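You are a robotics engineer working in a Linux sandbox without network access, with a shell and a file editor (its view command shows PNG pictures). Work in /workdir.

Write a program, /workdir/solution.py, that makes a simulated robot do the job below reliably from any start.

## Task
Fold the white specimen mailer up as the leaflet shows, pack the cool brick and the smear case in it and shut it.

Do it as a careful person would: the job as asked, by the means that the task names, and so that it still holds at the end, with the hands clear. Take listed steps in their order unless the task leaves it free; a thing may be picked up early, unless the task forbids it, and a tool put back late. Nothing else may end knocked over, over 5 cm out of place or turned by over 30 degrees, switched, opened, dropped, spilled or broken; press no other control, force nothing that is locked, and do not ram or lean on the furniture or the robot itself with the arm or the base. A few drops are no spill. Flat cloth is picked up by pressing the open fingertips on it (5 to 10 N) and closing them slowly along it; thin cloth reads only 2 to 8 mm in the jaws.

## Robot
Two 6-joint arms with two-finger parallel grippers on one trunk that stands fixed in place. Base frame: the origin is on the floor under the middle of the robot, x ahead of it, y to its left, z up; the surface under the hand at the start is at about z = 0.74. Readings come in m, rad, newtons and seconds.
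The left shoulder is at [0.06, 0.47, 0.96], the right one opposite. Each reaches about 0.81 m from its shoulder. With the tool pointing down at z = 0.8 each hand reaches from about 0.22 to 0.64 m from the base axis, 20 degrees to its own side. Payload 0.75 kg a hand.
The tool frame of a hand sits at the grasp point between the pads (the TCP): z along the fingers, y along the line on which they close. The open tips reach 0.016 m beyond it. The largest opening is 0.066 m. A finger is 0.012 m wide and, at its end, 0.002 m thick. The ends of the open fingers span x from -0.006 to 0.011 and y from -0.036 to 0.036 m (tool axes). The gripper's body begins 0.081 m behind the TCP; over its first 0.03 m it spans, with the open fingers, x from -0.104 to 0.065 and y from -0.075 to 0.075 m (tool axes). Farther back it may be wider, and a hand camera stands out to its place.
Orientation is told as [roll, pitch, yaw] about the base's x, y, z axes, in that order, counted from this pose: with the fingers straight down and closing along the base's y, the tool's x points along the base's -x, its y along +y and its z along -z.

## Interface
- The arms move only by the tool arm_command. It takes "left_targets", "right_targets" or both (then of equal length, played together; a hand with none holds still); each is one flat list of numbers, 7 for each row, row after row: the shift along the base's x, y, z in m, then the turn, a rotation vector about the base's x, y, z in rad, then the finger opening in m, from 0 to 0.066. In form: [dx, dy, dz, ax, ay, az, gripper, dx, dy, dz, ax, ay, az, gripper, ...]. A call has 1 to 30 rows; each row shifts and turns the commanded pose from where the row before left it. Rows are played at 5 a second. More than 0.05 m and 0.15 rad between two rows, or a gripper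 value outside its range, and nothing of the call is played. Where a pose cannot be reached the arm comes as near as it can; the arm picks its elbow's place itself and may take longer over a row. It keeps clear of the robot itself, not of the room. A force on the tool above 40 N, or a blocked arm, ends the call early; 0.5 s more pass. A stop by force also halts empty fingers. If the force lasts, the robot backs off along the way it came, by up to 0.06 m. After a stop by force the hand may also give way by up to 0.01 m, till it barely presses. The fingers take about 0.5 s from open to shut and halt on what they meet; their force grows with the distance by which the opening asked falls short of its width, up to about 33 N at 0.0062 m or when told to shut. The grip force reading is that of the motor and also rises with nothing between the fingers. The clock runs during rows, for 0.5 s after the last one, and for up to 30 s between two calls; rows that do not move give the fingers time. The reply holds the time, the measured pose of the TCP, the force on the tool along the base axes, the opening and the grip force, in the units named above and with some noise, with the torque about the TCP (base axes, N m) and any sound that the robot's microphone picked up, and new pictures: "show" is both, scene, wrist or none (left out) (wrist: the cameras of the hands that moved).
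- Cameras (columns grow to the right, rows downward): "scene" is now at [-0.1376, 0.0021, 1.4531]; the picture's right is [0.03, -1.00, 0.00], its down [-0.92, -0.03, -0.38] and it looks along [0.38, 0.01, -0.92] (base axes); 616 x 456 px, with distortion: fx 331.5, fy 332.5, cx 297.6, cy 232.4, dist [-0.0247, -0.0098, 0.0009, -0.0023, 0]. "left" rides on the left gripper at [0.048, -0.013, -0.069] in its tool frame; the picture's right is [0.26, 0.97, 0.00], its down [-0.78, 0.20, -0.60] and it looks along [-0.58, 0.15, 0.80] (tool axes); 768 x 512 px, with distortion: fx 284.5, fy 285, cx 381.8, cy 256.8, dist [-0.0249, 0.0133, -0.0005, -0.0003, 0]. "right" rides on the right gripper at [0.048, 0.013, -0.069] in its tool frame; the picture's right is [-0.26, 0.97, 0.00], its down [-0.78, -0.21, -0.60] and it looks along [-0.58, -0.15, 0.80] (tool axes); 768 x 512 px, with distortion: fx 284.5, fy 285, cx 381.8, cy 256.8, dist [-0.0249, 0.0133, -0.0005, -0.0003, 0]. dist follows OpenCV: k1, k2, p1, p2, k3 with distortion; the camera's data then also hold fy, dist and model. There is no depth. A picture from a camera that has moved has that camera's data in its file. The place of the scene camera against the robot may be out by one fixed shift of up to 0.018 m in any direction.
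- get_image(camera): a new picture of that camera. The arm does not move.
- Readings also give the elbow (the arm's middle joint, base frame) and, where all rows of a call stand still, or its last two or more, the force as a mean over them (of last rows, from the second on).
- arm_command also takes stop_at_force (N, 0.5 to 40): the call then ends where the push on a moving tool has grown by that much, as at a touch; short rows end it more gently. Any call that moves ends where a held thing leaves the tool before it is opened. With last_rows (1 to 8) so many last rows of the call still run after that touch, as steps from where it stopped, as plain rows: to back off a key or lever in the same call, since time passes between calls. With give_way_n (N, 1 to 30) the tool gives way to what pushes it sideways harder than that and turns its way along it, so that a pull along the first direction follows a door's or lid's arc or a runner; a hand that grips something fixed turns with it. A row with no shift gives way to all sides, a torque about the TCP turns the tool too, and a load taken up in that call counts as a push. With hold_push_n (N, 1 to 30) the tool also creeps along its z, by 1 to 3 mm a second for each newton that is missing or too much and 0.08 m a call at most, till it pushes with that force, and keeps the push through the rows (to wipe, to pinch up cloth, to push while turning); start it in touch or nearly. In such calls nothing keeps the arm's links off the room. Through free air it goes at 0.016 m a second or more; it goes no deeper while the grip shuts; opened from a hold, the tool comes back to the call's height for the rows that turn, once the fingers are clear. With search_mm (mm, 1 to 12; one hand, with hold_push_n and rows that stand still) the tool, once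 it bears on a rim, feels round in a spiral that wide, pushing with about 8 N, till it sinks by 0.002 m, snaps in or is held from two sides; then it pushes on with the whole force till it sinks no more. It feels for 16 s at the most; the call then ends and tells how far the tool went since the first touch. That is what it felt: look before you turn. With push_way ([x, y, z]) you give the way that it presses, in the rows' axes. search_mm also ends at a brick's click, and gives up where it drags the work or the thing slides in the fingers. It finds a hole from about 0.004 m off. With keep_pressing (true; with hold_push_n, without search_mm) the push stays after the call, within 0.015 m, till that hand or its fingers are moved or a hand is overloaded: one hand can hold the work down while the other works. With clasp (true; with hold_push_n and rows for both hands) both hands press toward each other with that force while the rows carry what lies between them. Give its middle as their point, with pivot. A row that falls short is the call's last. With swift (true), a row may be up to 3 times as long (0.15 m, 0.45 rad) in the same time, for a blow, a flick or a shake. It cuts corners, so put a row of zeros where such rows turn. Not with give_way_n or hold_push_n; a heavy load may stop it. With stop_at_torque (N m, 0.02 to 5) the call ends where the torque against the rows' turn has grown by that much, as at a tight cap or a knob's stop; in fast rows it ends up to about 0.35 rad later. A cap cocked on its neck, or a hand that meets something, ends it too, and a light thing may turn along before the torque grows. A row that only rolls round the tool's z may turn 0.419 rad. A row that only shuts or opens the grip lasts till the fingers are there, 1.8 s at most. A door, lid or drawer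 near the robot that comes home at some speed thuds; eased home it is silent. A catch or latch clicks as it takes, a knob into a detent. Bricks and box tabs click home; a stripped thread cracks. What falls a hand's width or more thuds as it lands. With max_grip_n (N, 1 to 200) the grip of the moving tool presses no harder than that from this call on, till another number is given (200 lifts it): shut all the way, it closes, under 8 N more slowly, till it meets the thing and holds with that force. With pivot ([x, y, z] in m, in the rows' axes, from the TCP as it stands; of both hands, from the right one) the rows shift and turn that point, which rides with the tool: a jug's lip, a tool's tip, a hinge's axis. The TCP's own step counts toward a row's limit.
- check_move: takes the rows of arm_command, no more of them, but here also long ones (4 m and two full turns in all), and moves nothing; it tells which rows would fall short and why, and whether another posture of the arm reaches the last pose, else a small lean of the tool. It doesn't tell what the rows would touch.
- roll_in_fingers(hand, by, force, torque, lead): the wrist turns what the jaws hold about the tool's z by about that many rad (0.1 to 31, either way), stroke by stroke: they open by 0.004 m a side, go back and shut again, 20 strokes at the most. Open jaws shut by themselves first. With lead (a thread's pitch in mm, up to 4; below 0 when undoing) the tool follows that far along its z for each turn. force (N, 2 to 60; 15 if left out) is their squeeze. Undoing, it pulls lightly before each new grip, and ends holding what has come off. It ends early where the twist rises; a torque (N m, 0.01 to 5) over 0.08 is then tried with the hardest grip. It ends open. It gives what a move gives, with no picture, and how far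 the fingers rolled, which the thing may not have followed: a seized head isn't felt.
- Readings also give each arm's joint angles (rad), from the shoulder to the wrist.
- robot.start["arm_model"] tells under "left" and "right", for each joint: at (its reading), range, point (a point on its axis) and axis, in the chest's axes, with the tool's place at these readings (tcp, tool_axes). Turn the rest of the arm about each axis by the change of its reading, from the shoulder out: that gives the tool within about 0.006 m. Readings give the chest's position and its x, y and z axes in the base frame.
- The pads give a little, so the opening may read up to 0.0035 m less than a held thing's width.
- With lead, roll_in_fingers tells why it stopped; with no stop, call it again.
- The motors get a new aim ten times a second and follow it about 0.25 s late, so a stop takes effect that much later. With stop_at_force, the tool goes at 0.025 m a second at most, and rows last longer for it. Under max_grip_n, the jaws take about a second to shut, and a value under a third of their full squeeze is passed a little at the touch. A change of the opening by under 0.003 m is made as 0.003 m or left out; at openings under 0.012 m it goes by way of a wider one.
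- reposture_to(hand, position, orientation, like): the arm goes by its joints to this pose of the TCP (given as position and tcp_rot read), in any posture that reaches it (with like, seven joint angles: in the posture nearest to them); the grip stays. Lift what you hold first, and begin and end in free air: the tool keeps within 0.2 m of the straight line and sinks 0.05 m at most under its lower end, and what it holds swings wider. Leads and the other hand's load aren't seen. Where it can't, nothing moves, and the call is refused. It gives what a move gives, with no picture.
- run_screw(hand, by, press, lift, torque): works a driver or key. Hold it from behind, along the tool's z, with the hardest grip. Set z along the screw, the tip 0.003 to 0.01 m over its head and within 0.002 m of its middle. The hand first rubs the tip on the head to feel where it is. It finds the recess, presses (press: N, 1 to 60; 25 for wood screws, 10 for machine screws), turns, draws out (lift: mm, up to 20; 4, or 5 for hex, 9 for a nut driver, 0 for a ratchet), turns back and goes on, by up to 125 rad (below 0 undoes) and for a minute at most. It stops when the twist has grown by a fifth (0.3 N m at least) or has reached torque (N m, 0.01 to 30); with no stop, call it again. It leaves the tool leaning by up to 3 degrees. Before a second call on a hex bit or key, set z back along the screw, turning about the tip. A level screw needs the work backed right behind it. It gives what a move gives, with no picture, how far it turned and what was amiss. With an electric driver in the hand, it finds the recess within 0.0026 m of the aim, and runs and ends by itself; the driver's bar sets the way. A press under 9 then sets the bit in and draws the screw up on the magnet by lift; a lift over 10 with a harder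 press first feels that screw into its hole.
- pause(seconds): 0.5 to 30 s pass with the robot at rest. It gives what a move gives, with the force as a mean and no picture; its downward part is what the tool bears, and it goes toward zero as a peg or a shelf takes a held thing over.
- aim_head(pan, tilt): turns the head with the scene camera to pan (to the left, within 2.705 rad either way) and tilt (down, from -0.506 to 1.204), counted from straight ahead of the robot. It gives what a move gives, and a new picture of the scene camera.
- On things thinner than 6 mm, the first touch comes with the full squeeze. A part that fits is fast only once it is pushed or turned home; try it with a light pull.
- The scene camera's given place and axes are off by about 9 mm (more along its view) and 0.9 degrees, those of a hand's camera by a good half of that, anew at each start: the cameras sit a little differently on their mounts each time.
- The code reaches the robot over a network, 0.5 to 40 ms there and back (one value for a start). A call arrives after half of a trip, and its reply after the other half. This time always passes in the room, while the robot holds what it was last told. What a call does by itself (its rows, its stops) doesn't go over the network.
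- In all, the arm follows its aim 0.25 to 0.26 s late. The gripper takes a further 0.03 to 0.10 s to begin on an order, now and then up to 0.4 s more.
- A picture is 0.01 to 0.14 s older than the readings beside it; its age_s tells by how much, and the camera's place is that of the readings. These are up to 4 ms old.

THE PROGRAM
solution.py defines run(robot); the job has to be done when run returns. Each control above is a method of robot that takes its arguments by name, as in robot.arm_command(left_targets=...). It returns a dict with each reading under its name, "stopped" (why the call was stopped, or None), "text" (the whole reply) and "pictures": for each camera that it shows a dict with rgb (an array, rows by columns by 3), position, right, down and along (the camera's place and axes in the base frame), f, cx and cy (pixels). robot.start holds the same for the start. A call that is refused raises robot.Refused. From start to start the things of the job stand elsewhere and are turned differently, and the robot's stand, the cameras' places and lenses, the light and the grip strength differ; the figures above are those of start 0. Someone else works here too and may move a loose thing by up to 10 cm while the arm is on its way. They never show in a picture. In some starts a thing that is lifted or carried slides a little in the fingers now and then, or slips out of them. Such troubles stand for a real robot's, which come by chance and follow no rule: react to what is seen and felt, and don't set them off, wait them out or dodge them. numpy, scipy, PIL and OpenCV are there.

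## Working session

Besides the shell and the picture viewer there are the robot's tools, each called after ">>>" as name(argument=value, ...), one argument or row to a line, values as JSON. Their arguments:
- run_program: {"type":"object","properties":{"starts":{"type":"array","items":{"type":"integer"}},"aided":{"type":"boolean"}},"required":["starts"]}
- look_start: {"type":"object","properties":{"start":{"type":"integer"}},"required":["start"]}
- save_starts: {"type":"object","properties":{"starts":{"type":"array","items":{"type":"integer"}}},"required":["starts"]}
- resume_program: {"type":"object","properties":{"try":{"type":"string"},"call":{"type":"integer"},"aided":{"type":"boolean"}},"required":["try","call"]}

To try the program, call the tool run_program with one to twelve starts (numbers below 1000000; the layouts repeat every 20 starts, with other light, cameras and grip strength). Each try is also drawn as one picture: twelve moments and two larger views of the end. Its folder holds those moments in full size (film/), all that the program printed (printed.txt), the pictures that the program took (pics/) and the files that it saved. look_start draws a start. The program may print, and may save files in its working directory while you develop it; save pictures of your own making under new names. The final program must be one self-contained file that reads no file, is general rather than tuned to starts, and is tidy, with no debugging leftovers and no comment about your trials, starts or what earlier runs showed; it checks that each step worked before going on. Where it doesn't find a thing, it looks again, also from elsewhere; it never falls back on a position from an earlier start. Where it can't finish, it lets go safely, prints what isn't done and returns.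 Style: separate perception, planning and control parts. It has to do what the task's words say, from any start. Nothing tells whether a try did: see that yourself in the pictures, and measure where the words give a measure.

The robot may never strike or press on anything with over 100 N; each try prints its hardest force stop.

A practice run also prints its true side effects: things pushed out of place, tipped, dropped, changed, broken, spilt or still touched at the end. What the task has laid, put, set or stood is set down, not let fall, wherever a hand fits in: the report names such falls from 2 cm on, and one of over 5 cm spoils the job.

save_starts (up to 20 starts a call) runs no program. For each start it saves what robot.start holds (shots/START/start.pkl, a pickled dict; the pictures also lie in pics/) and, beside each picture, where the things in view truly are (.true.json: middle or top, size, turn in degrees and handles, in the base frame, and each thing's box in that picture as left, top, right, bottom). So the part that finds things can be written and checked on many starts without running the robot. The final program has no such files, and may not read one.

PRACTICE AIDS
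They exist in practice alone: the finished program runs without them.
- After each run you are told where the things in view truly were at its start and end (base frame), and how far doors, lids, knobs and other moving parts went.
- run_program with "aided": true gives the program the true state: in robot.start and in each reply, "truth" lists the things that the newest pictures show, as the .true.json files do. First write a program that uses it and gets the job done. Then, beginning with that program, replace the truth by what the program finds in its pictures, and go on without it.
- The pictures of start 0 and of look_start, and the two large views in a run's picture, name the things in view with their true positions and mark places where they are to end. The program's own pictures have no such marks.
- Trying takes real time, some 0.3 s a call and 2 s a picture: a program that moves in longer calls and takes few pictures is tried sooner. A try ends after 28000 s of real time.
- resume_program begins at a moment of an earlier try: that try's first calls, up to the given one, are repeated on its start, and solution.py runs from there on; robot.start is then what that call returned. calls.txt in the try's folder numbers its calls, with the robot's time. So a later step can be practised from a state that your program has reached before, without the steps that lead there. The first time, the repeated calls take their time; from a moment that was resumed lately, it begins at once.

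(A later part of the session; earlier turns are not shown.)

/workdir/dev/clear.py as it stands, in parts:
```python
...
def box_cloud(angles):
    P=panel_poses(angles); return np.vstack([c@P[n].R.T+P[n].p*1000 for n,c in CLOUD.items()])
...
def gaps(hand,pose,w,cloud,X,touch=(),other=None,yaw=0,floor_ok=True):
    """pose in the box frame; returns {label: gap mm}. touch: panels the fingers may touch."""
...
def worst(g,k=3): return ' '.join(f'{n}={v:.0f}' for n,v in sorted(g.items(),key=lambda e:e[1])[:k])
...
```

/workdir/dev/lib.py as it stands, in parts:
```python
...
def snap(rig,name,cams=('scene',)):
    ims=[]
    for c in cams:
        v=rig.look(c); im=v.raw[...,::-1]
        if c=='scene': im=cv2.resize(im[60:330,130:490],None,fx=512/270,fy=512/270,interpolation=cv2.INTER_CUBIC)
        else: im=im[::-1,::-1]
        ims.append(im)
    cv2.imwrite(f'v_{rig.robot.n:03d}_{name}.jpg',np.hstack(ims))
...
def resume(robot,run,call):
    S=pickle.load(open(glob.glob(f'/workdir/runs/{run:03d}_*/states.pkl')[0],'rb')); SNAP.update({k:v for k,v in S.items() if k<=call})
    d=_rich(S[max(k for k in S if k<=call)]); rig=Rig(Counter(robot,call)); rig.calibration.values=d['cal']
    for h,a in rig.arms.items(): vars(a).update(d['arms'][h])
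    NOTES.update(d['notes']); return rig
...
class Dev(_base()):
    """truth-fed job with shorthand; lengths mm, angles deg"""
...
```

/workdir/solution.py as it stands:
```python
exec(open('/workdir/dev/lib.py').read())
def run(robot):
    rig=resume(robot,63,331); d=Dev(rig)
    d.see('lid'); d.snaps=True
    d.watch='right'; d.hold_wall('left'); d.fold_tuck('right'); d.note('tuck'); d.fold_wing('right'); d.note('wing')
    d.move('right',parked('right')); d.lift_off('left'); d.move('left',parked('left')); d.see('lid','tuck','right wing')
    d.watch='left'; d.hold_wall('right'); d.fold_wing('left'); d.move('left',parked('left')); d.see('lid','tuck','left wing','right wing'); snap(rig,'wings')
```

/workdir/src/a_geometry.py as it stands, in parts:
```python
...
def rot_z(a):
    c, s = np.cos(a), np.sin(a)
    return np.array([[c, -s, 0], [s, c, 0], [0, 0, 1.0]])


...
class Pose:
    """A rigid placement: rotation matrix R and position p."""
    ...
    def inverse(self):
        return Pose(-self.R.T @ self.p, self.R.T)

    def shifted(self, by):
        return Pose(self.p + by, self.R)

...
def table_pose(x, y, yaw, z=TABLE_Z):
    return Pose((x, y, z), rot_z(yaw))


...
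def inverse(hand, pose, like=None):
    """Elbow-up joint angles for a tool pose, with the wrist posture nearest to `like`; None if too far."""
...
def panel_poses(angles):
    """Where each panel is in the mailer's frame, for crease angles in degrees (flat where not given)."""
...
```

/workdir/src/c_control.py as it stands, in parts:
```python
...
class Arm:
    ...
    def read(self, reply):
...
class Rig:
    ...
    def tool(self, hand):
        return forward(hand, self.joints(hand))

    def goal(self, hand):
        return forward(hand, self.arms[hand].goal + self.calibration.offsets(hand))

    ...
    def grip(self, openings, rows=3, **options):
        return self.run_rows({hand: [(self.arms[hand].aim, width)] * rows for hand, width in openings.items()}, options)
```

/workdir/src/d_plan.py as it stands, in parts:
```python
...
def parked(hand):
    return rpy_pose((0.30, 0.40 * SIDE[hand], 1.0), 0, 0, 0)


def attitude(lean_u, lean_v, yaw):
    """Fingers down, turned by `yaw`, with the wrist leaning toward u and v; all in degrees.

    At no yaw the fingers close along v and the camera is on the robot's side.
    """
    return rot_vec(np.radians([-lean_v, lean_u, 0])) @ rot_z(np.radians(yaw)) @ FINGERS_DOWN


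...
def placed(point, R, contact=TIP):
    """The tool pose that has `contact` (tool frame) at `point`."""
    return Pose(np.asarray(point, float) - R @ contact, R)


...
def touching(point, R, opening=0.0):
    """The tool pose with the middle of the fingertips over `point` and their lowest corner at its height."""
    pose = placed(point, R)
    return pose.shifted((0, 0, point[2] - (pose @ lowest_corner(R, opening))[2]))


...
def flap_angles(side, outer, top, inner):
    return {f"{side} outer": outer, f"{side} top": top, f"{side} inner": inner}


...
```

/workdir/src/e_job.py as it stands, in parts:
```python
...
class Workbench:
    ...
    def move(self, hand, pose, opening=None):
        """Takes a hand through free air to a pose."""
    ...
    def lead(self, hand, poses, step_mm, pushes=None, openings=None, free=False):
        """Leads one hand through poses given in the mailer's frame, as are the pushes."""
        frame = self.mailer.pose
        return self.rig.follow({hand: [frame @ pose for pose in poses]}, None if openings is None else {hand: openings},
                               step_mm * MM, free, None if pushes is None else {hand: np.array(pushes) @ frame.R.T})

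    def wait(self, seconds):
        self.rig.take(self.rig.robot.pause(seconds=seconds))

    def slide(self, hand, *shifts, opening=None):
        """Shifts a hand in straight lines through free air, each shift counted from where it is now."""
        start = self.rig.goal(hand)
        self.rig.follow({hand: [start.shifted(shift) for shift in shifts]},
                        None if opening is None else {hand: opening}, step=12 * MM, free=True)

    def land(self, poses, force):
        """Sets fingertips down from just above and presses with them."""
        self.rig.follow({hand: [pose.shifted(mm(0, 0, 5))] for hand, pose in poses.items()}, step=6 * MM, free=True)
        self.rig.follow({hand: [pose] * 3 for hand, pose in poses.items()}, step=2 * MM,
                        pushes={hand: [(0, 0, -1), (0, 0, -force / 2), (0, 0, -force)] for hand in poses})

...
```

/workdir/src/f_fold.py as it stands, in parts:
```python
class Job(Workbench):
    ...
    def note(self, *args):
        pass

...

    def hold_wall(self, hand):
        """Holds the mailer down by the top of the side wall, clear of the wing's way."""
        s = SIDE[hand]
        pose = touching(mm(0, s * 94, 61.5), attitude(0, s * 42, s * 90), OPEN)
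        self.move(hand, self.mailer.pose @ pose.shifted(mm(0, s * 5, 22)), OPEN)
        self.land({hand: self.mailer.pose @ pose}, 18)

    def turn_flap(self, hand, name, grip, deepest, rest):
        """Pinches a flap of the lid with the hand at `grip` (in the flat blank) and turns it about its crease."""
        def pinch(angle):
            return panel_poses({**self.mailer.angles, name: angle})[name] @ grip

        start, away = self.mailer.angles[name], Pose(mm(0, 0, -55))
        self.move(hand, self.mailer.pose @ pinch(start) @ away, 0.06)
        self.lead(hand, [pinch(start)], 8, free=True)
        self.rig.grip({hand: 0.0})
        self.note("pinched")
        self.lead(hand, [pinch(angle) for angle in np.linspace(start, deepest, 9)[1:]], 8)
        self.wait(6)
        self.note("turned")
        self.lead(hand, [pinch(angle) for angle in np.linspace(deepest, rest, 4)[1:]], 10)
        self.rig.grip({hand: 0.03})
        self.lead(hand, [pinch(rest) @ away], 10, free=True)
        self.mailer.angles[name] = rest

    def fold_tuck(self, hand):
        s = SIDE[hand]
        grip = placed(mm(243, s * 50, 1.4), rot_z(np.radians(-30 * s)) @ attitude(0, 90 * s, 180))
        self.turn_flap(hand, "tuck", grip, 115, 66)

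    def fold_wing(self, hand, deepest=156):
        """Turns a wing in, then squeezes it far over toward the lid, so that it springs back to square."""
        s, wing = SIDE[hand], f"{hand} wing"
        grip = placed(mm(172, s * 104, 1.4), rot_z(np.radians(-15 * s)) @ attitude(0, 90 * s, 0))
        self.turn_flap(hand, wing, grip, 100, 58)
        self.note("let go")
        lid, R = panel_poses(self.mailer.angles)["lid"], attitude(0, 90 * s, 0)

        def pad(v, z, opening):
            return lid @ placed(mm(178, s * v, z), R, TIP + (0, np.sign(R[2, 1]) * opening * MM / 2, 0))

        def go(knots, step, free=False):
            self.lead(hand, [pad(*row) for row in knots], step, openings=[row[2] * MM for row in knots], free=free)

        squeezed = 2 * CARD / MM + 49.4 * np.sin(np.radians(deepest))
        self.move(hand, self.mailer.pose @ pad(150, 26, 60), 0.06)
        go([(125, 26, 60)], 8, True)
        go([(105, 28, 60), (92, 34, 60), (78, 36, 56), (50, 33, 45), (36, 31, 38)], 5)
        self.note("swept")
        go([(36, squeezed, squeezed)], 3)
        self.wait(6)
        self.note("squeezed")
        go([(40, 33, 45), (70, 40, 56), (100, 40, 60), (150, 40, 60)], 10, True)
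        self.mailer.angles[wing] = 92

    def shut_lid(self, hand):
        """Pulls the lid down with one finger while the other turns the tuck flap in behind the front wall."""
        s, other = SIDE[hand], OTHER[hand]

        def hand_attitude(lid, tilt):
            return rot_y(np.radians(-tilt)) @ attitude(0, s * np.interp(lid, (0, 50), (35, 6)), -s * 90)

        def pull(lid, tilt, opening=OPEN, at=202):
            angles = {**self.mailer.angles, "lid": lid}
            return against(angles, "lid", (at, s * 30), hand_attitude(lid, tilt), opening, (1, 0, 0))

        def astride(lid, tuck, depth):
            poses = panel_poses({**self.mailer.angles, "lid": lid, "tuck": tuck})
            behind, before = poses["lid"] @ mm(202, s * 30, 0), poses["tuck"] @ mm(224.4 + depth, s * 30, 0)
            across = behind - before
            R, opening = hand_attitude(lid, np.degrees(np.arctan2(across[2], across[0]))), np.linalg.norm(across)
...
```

```bash
cd /workdir && cat > /tmp/t.py <<'E'
exec(open('/workdir/dev/lib.py').read())
for X in (0.40,):
  for lid in (-24,-10):
    for up in (35,45,55):
      for yaw in (0,180):
        s=-1;h='right'; grip=placed(mm(172,s*104,1.4),rot_z(np.radians(-up*s))@attitude(0,90*s,yaw)); Q=[];G={}
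        for a in range(0,111,10):
            A={'back':90,'front':90,'lid':lid,'tuck':66,'right wing':a,**flap_angles('right',90,81,99),**flap_angles('left',90,81,99),**{f'{x} {y} ear':90 for x in HANDS for y in('front','back')}}
            P=panel_poses(A)['right wing']@grip; q=inverse(h,table_pose(X,0,0)@P); Q.append(q if q is not None else np.full(6,np.nan))
            for k,v in gaps(h,P,3,box_cloud(A),X,touch=('right wing',)).items(): G[k]=min(G.get(k,99),v)
        Q=np.array(Q); print(X,lid,up,yaw,'pitch',Q[:,4].min().round(2),'q4',Q[[0,-1],3],'q6',Q[[0,3,6,9,11],5],worst(G,4))
E
python3 /tmp/t.py
```

```text
0.4 -24 35 0 pitch 0.35 q4 [ 1.14 -0.6 ] q6 [-1.53 -1.2   0.24  1.24  1.43] body/tuck=2 f+/tuck=3 f+/lid=10 f-/lid=10
0.4 -24 35 180 pitch 0.33 q4 [ 1.14 -0.61] q6 [ 1.59  1.91 -2.89 -1.88 -1.7 ] cam/tuck=4 body/tuck=4 f-/tuck=8 f+/lid=9
0.4 -24 45 0 pitch 0.63 q4 [ 0.93 -0.42] q6 [-1.34 -0.87  0.16  1.01  1.29] f+/tuck=-9 f-/tuck=0 body/tuck=0 f+/lid=9
0.4 -24 45 180 pitch 0.61 q4 [ 0.93 -0.42] q6 [ 1.78  2.25 -2.98 -2.11 -1.84] f-/tuck=-4 body/tuck=0 joints=2 cam/tuck=4
0.4 -24 55 0 pitch 0.91 q4 [ 0.74 -0.25] q6 [-1.18 -0.66  0.13  0.85  1.18] f+/tuck=-17 f-/tuck=-6 body/tuck=0 f+/lid=9
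0.4 -24 55 180 pitch 0.89 q4 [ 0.74 -0.25] q6 [ 1.94  2.47 -3.01 -2.27 -1.94] f-/tuck=-14 f+/tuck=-4 joints=-1 body/tuck=0
0.4 -10 35 0 pitch 0.05 q4 [ 1.2  -0.88] q6 [-1.81 -1.74  1.7   1.71  1.76] sing=-10 body/tuck=2 f+/tuck=3 f+/lid=10
0.4 -10 35 180 pitch 0.06 q4 [ 1.21 -0.88] q6 [ 1.31  1.34 -1.3  -1.4  -1.37] sing=-9 cam/tuck=4 body/tuck=4 f-/tuck=8
0.4 -10 45 0 pitch 0.28 q4 [ 0.95 -0.67] q6 [-1.57 -1.13  0.58  1.39  1.59] f+/tuck=-9 f-/tuck=0 body/tuck=0 f+/lid=9
0.4 -10 45 180 pitch 0.25 q4 [ 0.96 -0.68] q6 [ 1.55  1.97 -2.53 -1.72 -1.53] f-/tuck=-4 body/tuck=0 joints=1 cam/tuck=4
0.4 -10 55 0 pitch 0.56 q4 [ 0.71 -0.47] q6 [-1.34 -0.75  0.33  1.13  1.43] f+/tuck=-17 f-/tuck=-6 body/tuck=0 f+/lid=9
0.4 -10 55 180 pitch 0.54 q4 [ 0.72 -0.48] q6 [ 1.78  2.37 -2.8  -1.99 -1.7 ] f-/tuck=-14 joints=-8 f+/tuck=-4 body/tuck=0
```

```bash
cd /workdir && cat > /tmp/t.py <<'E'
exec(open('/workdir/dev/lib.py').read())
base={'back':90,'front':90,**flap_angles('right',90,81,99),**flap_angles('left',90,81,99),**{f'{x} {y} ear':90 for x in HANDS for y in('front','back')}}
def test(tag,name,grip,top,extra,X=0.40):
    h='right';Q=[];G={}
    for lid in (-26,-12):
      for a in np.linspace(0,top,9):
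        A={**base,'lid':lid,**extra,name:a}
        P=panel_poses(A)[name]@grip; q=inverse(h,table_pose(X,0,0)@P); Q.append(q if q is not None else np.full(6,np.nan))
        for k,v in gaps(h,P,3,box_cloud(A),X,touch=(name,)).items(): G[k]=min(G.get(k,99),v)
    Q=np.array(Q); print(tag,'pitch',Q[:,4].min().round(2),worst(G,4))
s=-1
for up in (40,45,50):
  for u,v in ((165,104),(165,112),(158,110)):
    for top in (90,100):
        test(f'T up{up} {u},{v} top{top}','right wing',placed(mm(u,s*v,1.4),rot_z(np.radians(-up*s))@attitude(0,90*s,0)),top,{'tuck':64})
for up in (30,40,50):
  for u,v in ((243,50),(250,45),(245,15)):
    for top in (90,105):
        test(f'W up{up} {u},{v} top{top}','tuck',placed(mm(u,s*v,1.4),rot_z(np.radians(-up*s))@attitude(0,90*s,180)),top,{'right wing':92,'left wing':92})
E
python3 /tmp/t.py
```

```text
T up40 165,104 top90 pitch 0.17 sing=2 f+/lid=9 f-/lid=9 body/tuck=20
T up40 165,104 top100 pitch 0.16 sing=1 body/tuck=8 f+/tuck=9 f+/lid=9
T up40 165,112 top90 pitch 0.16 sing=1 f+/lid=16 f-/lid=16 body/tuck=26
T up40 165,112 top100 pitch 0.15 sing=0 f+/tuck=13 body/tuck=14 f+/lid=16
T up40 158,110 top90 pitch 0.15 sing=-0 f+/lid=14 f-/lid=14 body/tuck=20
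T up40 158,110 top100 pitch 0.14 sing=-1 body/tuck=8 f+/lid=14 f-/lid=14
T up45 165,104 top90 pitch 0.31 f+/tuck=7 f+/lid=9 f-/lid=9 body/tuck=16
T up45 165,104 top100 pitch 0.31 f+/tuck=2 body/tuck=6 f-/tuck=8 f+/lid=9
T up45 165,112 top90 pitch 0.3 f+/tuck=13 f-/tuck=15 sing=15 f+/lid=16
T up45 165,112 top100 pitch 0.29 f+/tuck=7 body/tuck=11 f-/tuck=12 sing=14
T up45 158,110 top90 pitch 0.28 sing=13 f+/lid=14 f-/lid=14 body/tuck=16
T up45 158,110 top100 pitch 0.28 body/tuck=5 f+/tuck=10 sing=13 f+/lid=14
T up50 165,104 top90 pitch 0.46 f+/tuck=0 f-/tuck=6 f+/lid=9 f-/lid=9
T up50 165,104 top100 pitch 0.45 f+/tuck=-5 f-/tuck=3 body/tuck=4 f+/lid=9
T up50 165,112 top90 pitch 0.44 f+/tuck=6 f-/tuck=10 f+/lid=16 f-/lid=16
T up50 165,112 top100 pitch 0.44 f+/tuck=1 f-/tuck=7 body/tuck=9 f+/lid=16
T up50 158,110 top90 pitch 0.43 f+/tuck=9 body/tuck=12 f-/tuck=12 f+/lid=14
T up50 158,110 top100 pitch 0.42 body/tuck=3 f+/tuck=3 f-/tuck=9 f+/lid=14
W up30 243,50 top90 pitch 0.62 f-/RW=-7 f+/RW=10 f+/lid=12 f-/lid=12
W up30 243,50 top105 pitch 0.62 f-/RW=-12 f+/RW=7 f+/lid=12 f-/lid=12
W up30 250,45 top90 pitch 0.61 f-/RW=-6 f+/RW=11 f+/lid=18 f-/lid=18
W up30 250,45 top105 pitch 0.6 f-/RW=-13 f+/RW=7 f+/lid=18 f-/lid=18
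W up30 245,15 top90 pitch 0.55 f-/RW=-14 f+/RW=12 f+/lid=13 f-/lid=13
W up30 245,15 top105 pitch 0.55 f-/RW=-18 f+/RW=7 f+/lid=13 f-/lid=13
W up40 243,50 top90 pitch 0.37 f-/RW=-5 joints=3 f+/lid=11 f-/lid=11
W up40 243,50 top105 pitch 0.37 f-/RW=-13 joints=-1 f+/RW=7 f+/lid=11
W up40 250,45 top90 pitch 0.36 f-/RW=-4 joints=0 reach=13 f+/RW=14
W up40 250,45 top105 pitch 0.35 f-/RW=-13 joints=-4 f+/RW=8 reach=13
W up40 245,15 top90 pitch 0.31 f-/RW=-6 joints=-5 reach=1 f+/lid=13
W up40 245,15 top105 pitch 0.31 f-/RW=-12 joints=-9 reach=1 f+/RW=8
W up50 243,50 top90 pitch 0.12 joints=-12 reach=-7 f-/RW=-4 sing=-3
W up50 243,50 top105 pitch 0.14 f-/RW=-13 joints=-10 reach=-7 sing=-1
W up50 250,45 top90 pitch nan reach=-50 joints=-5 sing=-5 f-/RW=-3
W up50 250,45 top105 pitch nan reach=-50 f-/RW=-13 joints=-11 sing=-2
W up50 245,15 top90 pitch nan reach=-50 joints=-13 sing=-10 f-/RW=6
W up50 245,15 top105 pitch nan reach=-50 joints=-13 sing=-5 f-/RW=-1
```

```bash
cd /workdir && python3 - <<'E'
p='src/f_fold.py'; s=open(p).read()
s=s.replace("grip = placed(mm(172, s * 104, 1.4), rot_z(np.radians(-15 * s)) @ attitude(0, 90 * s, 0))\n        self.turn_flap(hand, wing, grip, 100, 58)","grip = placed(mm(162, s * 111, 1.4), rot_z(np.radians(-46 * s)) @ attitude(0, 90 * s, 0))\n        self.turn_flap(hand, wing, grip, 104, 58)")
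open(p,'w').write(s)
E
python3 dev/dry.py
```

```text
  ! ['fold_tuck:336', 'turn_flap:325'] right f+/tuck=-10 f-/tuck=-0 f-/RW=4
  ! ['fold_wing:342', 'turn_flap:325'] right body/tuck=4
  ! ['fold_wing:342', 'turn_flap:325'] left body/tuck=4
dry ok 43 calls 1.2 s
```

>>> resume_program(
  try="063_start12",
  call=331,
  aided=true,
)

```text
start 12: the program ran to its end; ended at 886 s after 67 calls; force stops 0; side effects: post box right roll is still touched; picture: runs/064_start12/film.png
truly, at the start (base frame, m): white specimen mailer middle [0.336, 0.004, 0.741], turned -88.0 degrees; cool brick middle [0.305, 0.377, 0.748], turned -115.0 degrees; white specimen mailer inside top [0.34, 0.004, 0.743], turned -88.0 degrees; smear case middle [0.434, -0.285, 0.748], turned 118.0 degrees; white specimen mailer left inner wall middle [0.328, 0.195, 0.741], turned to 0.0 degrees (shut 90.0, open 0.0); white specimen mailer left wall top middle [0.329, 0.164, 0.741], turned to 0.0 degrees (shut 90.0, open 0.0); white specimen mailer left outer wall middle [0.331, 0.131, 0.741], turned to -0.0 degrees (shut 90.0, open 0.0); white specimen mailer left back ear middle [0.415, 0.127, 0.741], turned to 0.0 degrees (shut 90.0, open 0.0); white specimen mailer left front ear middle [0.247, 0.12, 0.741], turned to -0.0 degrees (shut 90.0, open 0.0); white specimen mailer left lid wing middle [0.502, 0.119, 0.741], turned to 0.0 degrees (shut 90.0, open 0.0); white specimen mailer right front ear middle [0.257, -0.119, 0.741], turned to -0.0 degrees (shut 90.0, open 0.0); white specimen mailer back wall middle [0.421, 0.007, 0.741], turned to -0.0 degrees (shut 90.0, open 0.0); white specimen mailer right outer wall middle [0.341, -0.123, 0.741],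 turned to -0.0 degrees (shut 90.0, open 0.0); white specimen mailer front wall middle [0.251, 0.0, 0.741], turned to 0.0 degrees (shut 90.0, open 0.0); white specimen mailer right wall top middle [0.342, -0.156, 0.741], turned to 0.0 degrees (shut 90.0, open 0.0); white specimen mailer right inner wall middle [0.344, -0.188, 0.741], turned to 0.0 degrees (shut 90.0, open 0.0)
truly, at the end (base frame, m): white specimen mailer middle [0.4, 0.005, 0.741], turned -85.0 degrees; cool brick middle [0.4, 0.005, 0.751], turned 95.0 degrees; white specimen mailer inside top [0.404, 0.005, 0.743], turned -85.0 degrees; smear case middle [0.4, 0.009, 0.768], turned -85.0 degrees; white specimen mailer right wall top middle [0.408, -0.09, 0.8], turned to 81.1 degrees (shut 90.0, open 0.0); white specimen mailer right outer wall middle [0.409, -0.093, 0.771], turned to 89.6 degrees (shut 90.0, open 0.0); white specimen mailer right inner wall middle [0.408, -0.086, 0.772], turned to 98.1 degrees (shut 90.0, open 0.0); white specimen mailer right lid wing middle [0.476, -0.082, 0.858], turned to 73.2 degrees (shut 90.0, open 0.0); white specimen mailer back wall middle [0.457, 0.01, 0.771], turned to 89.5 degrees (shut 90.0, open 0.0); white specimen mailer front wall middle [0.344, 0.0, 0.77], turned to 89.5 degrees (shut 90.0, open 0.0); white specimen mailer lid middle [0.485, 0.012, 0.847], turned to -29.7 degrees (shut 90.0, open 0.0); white specimen mailer tuck flap middle [0.497, 0.013, 0.915], turned to 65.7 degrees (shut 90.0, open 0.0); white specimen mailer left wall top middle [0.392, 0.1, 0.8], turned to 80.6 degrees (shut 90.0, open 0.0); white specimen mailer left inner wall middle [0.393, 0.096, 0.772], turned to 98.6 degrees (shut 90.0, open 0.0); white specimen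 mailer left outer wall middle [0.392, 0.103, 0.771], turned to 89.6 degrees (shut 90.0, open 0.0); white specimen mailer left lid wing middle [0.46, 0.104, 0.858], turned to 71.9 degrees (shut 90.0, open 0.0)
truly, parts that move: white specimen mailer left inner wall turns from 90 (shut) to 0 (open) degrees: 0 at the start, 0 to 98.7 on the way, 98.6 at the end; white specimen mailer left wall top turns from 90 (shut) to 0 (open) degrees: 0 at the start, 0 to 80.6 on the way, 80.6 at the end; white specimen mailer left outer wall turns from 90 (shut) to 0 (open) degrees: -0 at the start, -0 to 89.9 on the way, 89.6 at the end; white specimen mailer left back ear turns from 90 (shut) to 0 (open) degrees: 0 at the start, 0 to 0 on the way, 0 at the end; white specimen mailer left front ear turns from 90 (shut) to 0 (open) degrees: -0 at the start, -0 to -0 on the way, -0 at the end; white specimen mailer left lid wing turns from 90 (shut) to 0 (open) degrees: 0 at the start, 0 to 151.5 on the way, 71.9 at the end; white specimen mailer right front ear turns from 90 (shut) to 0 (open) degrees: -0 at the start, -0 to -0 on the way, -0 at the end; white specimen mailer back wall turns from 90 (shut) to 0 (open) degrees: -0 at the start, -0 to 90.7 on the way, 89.5 at the end
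box [400.2   8.3] 3.2 lid=-24
#339 pinched [114.9 -47.6 177.2] F[-7. -3.  0.] w2.0 back=89.3 front=89.3 LI=98.6 LO=89.6 LT=80.5 lid=-25.0 RI=98.1 RO=89.6 RT=81.1 RW=5.5 n12 [399, 8, 741] -87.0 
#343 turned [ 86.3 -47.8 159.7] F[-3. -2.  2.] w2.0 tuck=113.3 n12 [399, 8, 741] -87.0 
#347 tuck [ 79.5 -99.1 193.3] F[ 4.  2. -2.] w29.6 lid=-26.5 tuck=66.1 n12 [399, 8, 741] -87.0 
#351 pinched [  76.6 -109.2  103.6] F[ 1. -0.  1.] w2.0 lid=-25.4 n12 [399, 8, 742] -87.0 
#354 turned [ 60.6 -82.8 111.7] F[-4. -7. -0.] w2.0 lid=-26.1 RW=103.8 n12 [399, 8, 742] -87.0 
#358 let go [  51.2 -121.3  159.4] F[ 4.  3. -2.] w29.6 RW=57.9 n12 [399, 8, 741] -87.0 
#362 swept [ 77.9 -36.2 122.5] F[-3. -3.  2.] w37.4 lid=-31.7 RW=133.4 n12 [399, 8, 741] -87.0 
  <363 arm_command> stopped in row 1 (right hand): the held thing left the tool
#366 squeezed [ 74.4 -34.7 123. ] F[-0.  0. -2.] w24.2 back=90.7 lid=-23.5 RW=153.4 n12 [400, 5, 741] -85.0 
#368 wing [  79.4 -150.5  122.3] F[ 4.  1. -3.] w59.3 back=90.0 lid=-29.1 RW=73.1 n12 [400, 5, 741] -85.0 
box [401.5   5. ] 5.2 lid=-24 tuck=66 RW=73
#379 pinched [ 78.1 111.7 101.4] F[-0. -0.  2.] w2.0 lid=-26.5 n12 [400, 5, 741] -85.0 
#383 turned [ 58.1  81.1 112.6] F[-4.  6. -1.] w2.0 LW=103.8 lid=-25.7 n12 [400, 5, 742] -85.0 
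#387 let go [ 49.2 119.8 161.6] F[ 5. -4. -1.] w29.6 LW=58.9 n12 [400, 5, 741] -85.0 
#391 swept [ 77.2  34.3 121. ] F[-4.  2.  3.] w37.4 LW=134.1 lid=-31.6 n12 [400, 5, 741] -85.0 
#394 squeezed [ 75.7  32.7 121.2] F[ 4. -2. -4.] w25.0 LW=151.5 lid=-25.3 n12 [400, 5, 741] -85.0 
box [401.9   5. ] 5.0 lid=-30 tuck=66 LW=72 RW=73
```

```bash
cd /workdir && cat > solution.py <<'E'
exec(open('/workdir/dev/lib.py').read())
def run(robot):
    rig=resume(robot,64,366); d=Dev(rig); hand='right'; s=-1; d.watch=hand
    lid, R = panel_poses(d.mailer.angles)["lid"], attitude(0, 90 * s, 0)
    def pad(v, z, opening):
        return lid @ placed(mm(178, s * v, z), R, TIP + (0, np.sign(R[2, 1]) * opening * MM / 2, 0))
    def go(knots, step, free=False):
        d.lead(hand, [pad(*row) for row in knots], step, openings=[row[2] * MM for row in knots], free=free)
    for k in ((40,33,45),(60,38,56),(75,38,60),(85,38,60),(95,38,60),(105,38,60),(130,38,60)):
        go([k],4); d.note(k)
    d.wait(10); d.note('later')
    for w in (24,20,16,12):
        go([(105, 28, 60), (92, 34, 60), (78, 36, 56), (50, 33, 45), (36, 31, 38),(36,w,w)], 5); d.wait(10); d.note('in',w)
        go([(40,33,45),(60,38,56),(85,38,60),(130,38,60)],5); d.note('out')
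E
python3 dev/dry.py | tail -1
```

```text
dry ok 15 calls 0.5 s
```

>>> resume_program(
  try="064_start12",
  call=366,
  aided=true,
)

```text
start 12: the program ran to its end; ended at 914 s after 36 calls; force stops 0; side effects: none; picture: runs/065_start12/film.png
truly, at the start (base frame, m): white specimen mailer middle [0.336, 0.004, 0.741], turned -88.0 degrees; cool brick middle [0.305, 0.377, 0.748], turned -115.0 degrees; white specimen mailer inside top [0.34, 0.004, 0.743], turned -88.0 degrees; smear case middle [0.434, -0.285, 0.748], turned 118.0 degrees; white specimen mailer left inner wall middle [0.328, 0.195, 0.741], turned to 0.0 degrees (shut 90.0, open 0.0); white specimen mailer left wall top middle [0.329, 0.164, 0.741], turned to 0.0 degrees (shut 90.0, open 0.0); white specimen mailer left outer wall middle [0.331, 0.131, 0.741], turned to -0.0 degrees (shut 90.0, open 0.0); white specimen mailer left back ear middle [0.415, 0.127, 0.741], turned to 0.0 degrees (shut 90.0, open 0.0); white specimen mailer left front ear middle [0.247, 0.12, 0.741], turned to -0.0 degrees (shut 90.0, open 0.0); white specimen mailer left lid wing middle [0.502, 0.119, 0.741], turned to 0.0 degrees (shut 90.0, open 0.0); white specimen mailer right front ear middle [0.257, -0.119, 0.741], turned to -0.0 degrees (shut 90.0, open 0.0); white specimen mailer back wall middle [0.421, 0.007, 0.741], turned to -0.0 degrees (shut 90.0, open 0.0); white specimen mailer right outer wall middle [0.341, -0.123, 0.741], turned to -0.0 degrees (shut 90.0, open 0.0); white specimen mailer front wall middle [0.251, 0.0, 0.741], turned to 0.0 degrees (shut 90.0, open 0.0); white specimen mailer right wall top middle [0.342, -0.156, 0.741], turned to 0.0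 degrees (shut 90.0, open 0.0); white specimen mailer right inner wall middle [0.344, -0.188, 0.741], turned to 0.0 degrees (shut 90.0, open 0.0)
truly, at the end (base frame, m): white specimen mailer middle [0.404, 0.005, 0.741], turned -76.0 degrees; cool brick middle [0.406, 0.015, 0.751], turned 99.0 degrees; white specimen mailer inside top [0.408, 0.006, 0.743], turned -76.0 degrees; smear case middle [0.407, 0.02, 0.768], turned -80.0 degrees; white specimen mailer left outer wall middle [0.38, 0.1, 0.771], turned to 89.6 degrees (shut 90.0, open 0.0); white specimen mailer left wall top middle [0.381, 0.097, 0.8], turned to 80.6 degrees (shut 90.0, open 0.0); white specimen mailer left inner wall middle [0.382, 0.093, 0.772], turned to 98.6 degrees (shut 90.0, open 0.0); white specimen mailer left back ear middle [0.412, 0.105, 0.769], turned to 89.5 degrees (shut 90.0, open 0.0); white specimen mailer right lid wing middle [0.486, -0.061, 0.859], turned to 99.8 degrees (shut 90.0, open 0.0); white specimen mailer left lid wing middle [0.458, 0.13, 0.849], turned to -1.5 degrees (shut 90.0, open 0.0); white specimen mailer right wall top middle [0.427, -0.088, 0.8], turned to 81.1 degrees (shut 90.0, open 0.0); white specimen mailer right outer wall middle [0.428, -0.091, 0.771], turned to 89.6 degrees (shut 90.0, open 0.0); white specimen mailer right inner wall middle [0.426, -0.084, 0.772], turned to 98.1 degrees (shut 90.0, open 0.0); white specimen mailer back wall middle [0.459, 0.018, 0.771], turned to 89.8 degrees (shut 90.0, open 0.0); white specimen mailer front wall middle [0.349, -0.009, 0.77], turned to 89.5 degrees (shut 90.0, open 0.0); white specimen mailer lid middle [0.483, 0.024, 0.849], turned to -26.6 degrees (shut 90.0, open 0.0)
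truly, parts that move: white specimen mailer left inner wall turns from 90 (shut) to 0 (open) degrees: 0 at the start, 0 to 98.7 on the way, 98.6 at the end; white specimen mailer left wall top turns from 90 (shut) to 0 (open) degrees: 0 at the start, 0 to 80.6 on the way, 80.6 at the end; white specimen mailer left outer wall turns from 90 (shut) to 0 (open) degrees: -0 at the start, -0 to 89.9 on the way, 89.6 at the end; white specimen mailer left back ear turns from 90 (shut) to 0 (open) degrees: 0 at the start, 0 to 89.5 on the way, 89.5 at the end; white specimen mailer left front ear turns from 90 (shut) to 0 (open) degrees: -0 at the start, -0 to -0 on the way, -0 at the end; white specimen mailer left lid wing turns from 90 (shut) to 0 (open) degrees: 0 at the start, -1.5 to 0 on the way, -1.5 at the end; white specimen mailer right front ear turns from 90 (shut) to 0 (open) degrees: -0 at the start, -0 to -0 on the way, -0 at the end; white specimen mailer back wall turns from 90 (shut) to 0 (open) degrees: -0 at the start, -0 to 90.7 on the way, 89.8 at the end
#368 (40, 33, 45) [ 77.1 -35.9 125.5] F[-4. -0.  3.] w45.2 back=90.1 front=89.5 LI=98.6 LO=89.6 LT=80.6 lid=-29.7 RI=98.1 RO=89.6 RT=81.1 RW=122.4 tuck=65.8 n12 [400, 5, 741] -85.0 
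#370 (60, 38, 56) [ 78.  -56.7 125.7] F[ 3.  2. -2.] w55.0 lid=-30.7 RW=89.5 n12 [400, 5, 741] -85.0 
#372 (75, 38, 60) [ 81.5 -73.  123.6] F[ 4.  3. -3.] w60.8 RW=74.0 n12 [400, 5, 741] -85.0 
#374 (85, 38, 60) [ 81.2 -82.8 122.9] F[ 3.  1. -5.] w60.8 RW=70.9 n12 [400, 5, 741] -85.0 
#376 (95, 38, 60) [ 80.9 -92.4 121.8] F[ 4.  2. -3.] w60.8 lid=-29.9 RW=67.8 n12 [400, 5, 741] -85.0 
#378 (105, 38, 60) [  82.  -102.   122.6] F[ 4.  2. -4.] w60.8 RW=63.1 n12 [400, 5, 741] -85.0 
#380 (130, 38, 60) [  81.4 -129.2  123.5] F[ 4.  2. -3.] w60.8 RW=73.1 n12 [400, 5, 741] -85.0 
#382 later [  81.1 -129.3  123.6] F[ 3.  2. -4.] w60.8  n12 [400, 5, 741] -85.0 
#385 in 24 [ 78.8 -32.6 123.3] F[-4. -2.  1.] w23.0 LW=-1.2 lid=-26.0 RW=152.1 n12 [396, -9, 742] -78.0 
#387 out [  82.2 -128.7  121.8] F[ 4.  2. -3.] w58.5 lid=-27.9 RW=73.1 n12 [397, -10, 741] -78.0 
#390 in 20 [ 80.5 -33.6 121. ] F[-3. -2.  1.] w18.3 lid=-26.2 RW=160.5 n12 [398, -3, 742] -79.0 1
#392 out [  80.9 -128.5  122.9] F[ 4.  2. -3.] w58.5 lid=-27.8 RW=77.9 n12 [398, -3, 741] -79.0 
#395 in 16 [ 82.7 -35.6 120.6] F[-4. -1.  1.] w15.2 lid=-25.4 RW=166.2 n12 [399, 0, 742] -80.0 
#397 out [  80.5 -127.9  122.2] F[ 4.  2. -4.] w59.3 lid=-27.2 RW=80.7 n12 [399, 0, 741] -79.0 
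#400 in 12 [ 87.1 -36.9 123.9] F[-4. -2.  3.] w42.5 RW=117.6 n12 [405, 6, 741] -75.0 
#402 out [  81.5 -127.7  122.7] F[ 5.  1. -4.] w58.9 RW=99.8 n12 [404, 5, 741] -76.0
```

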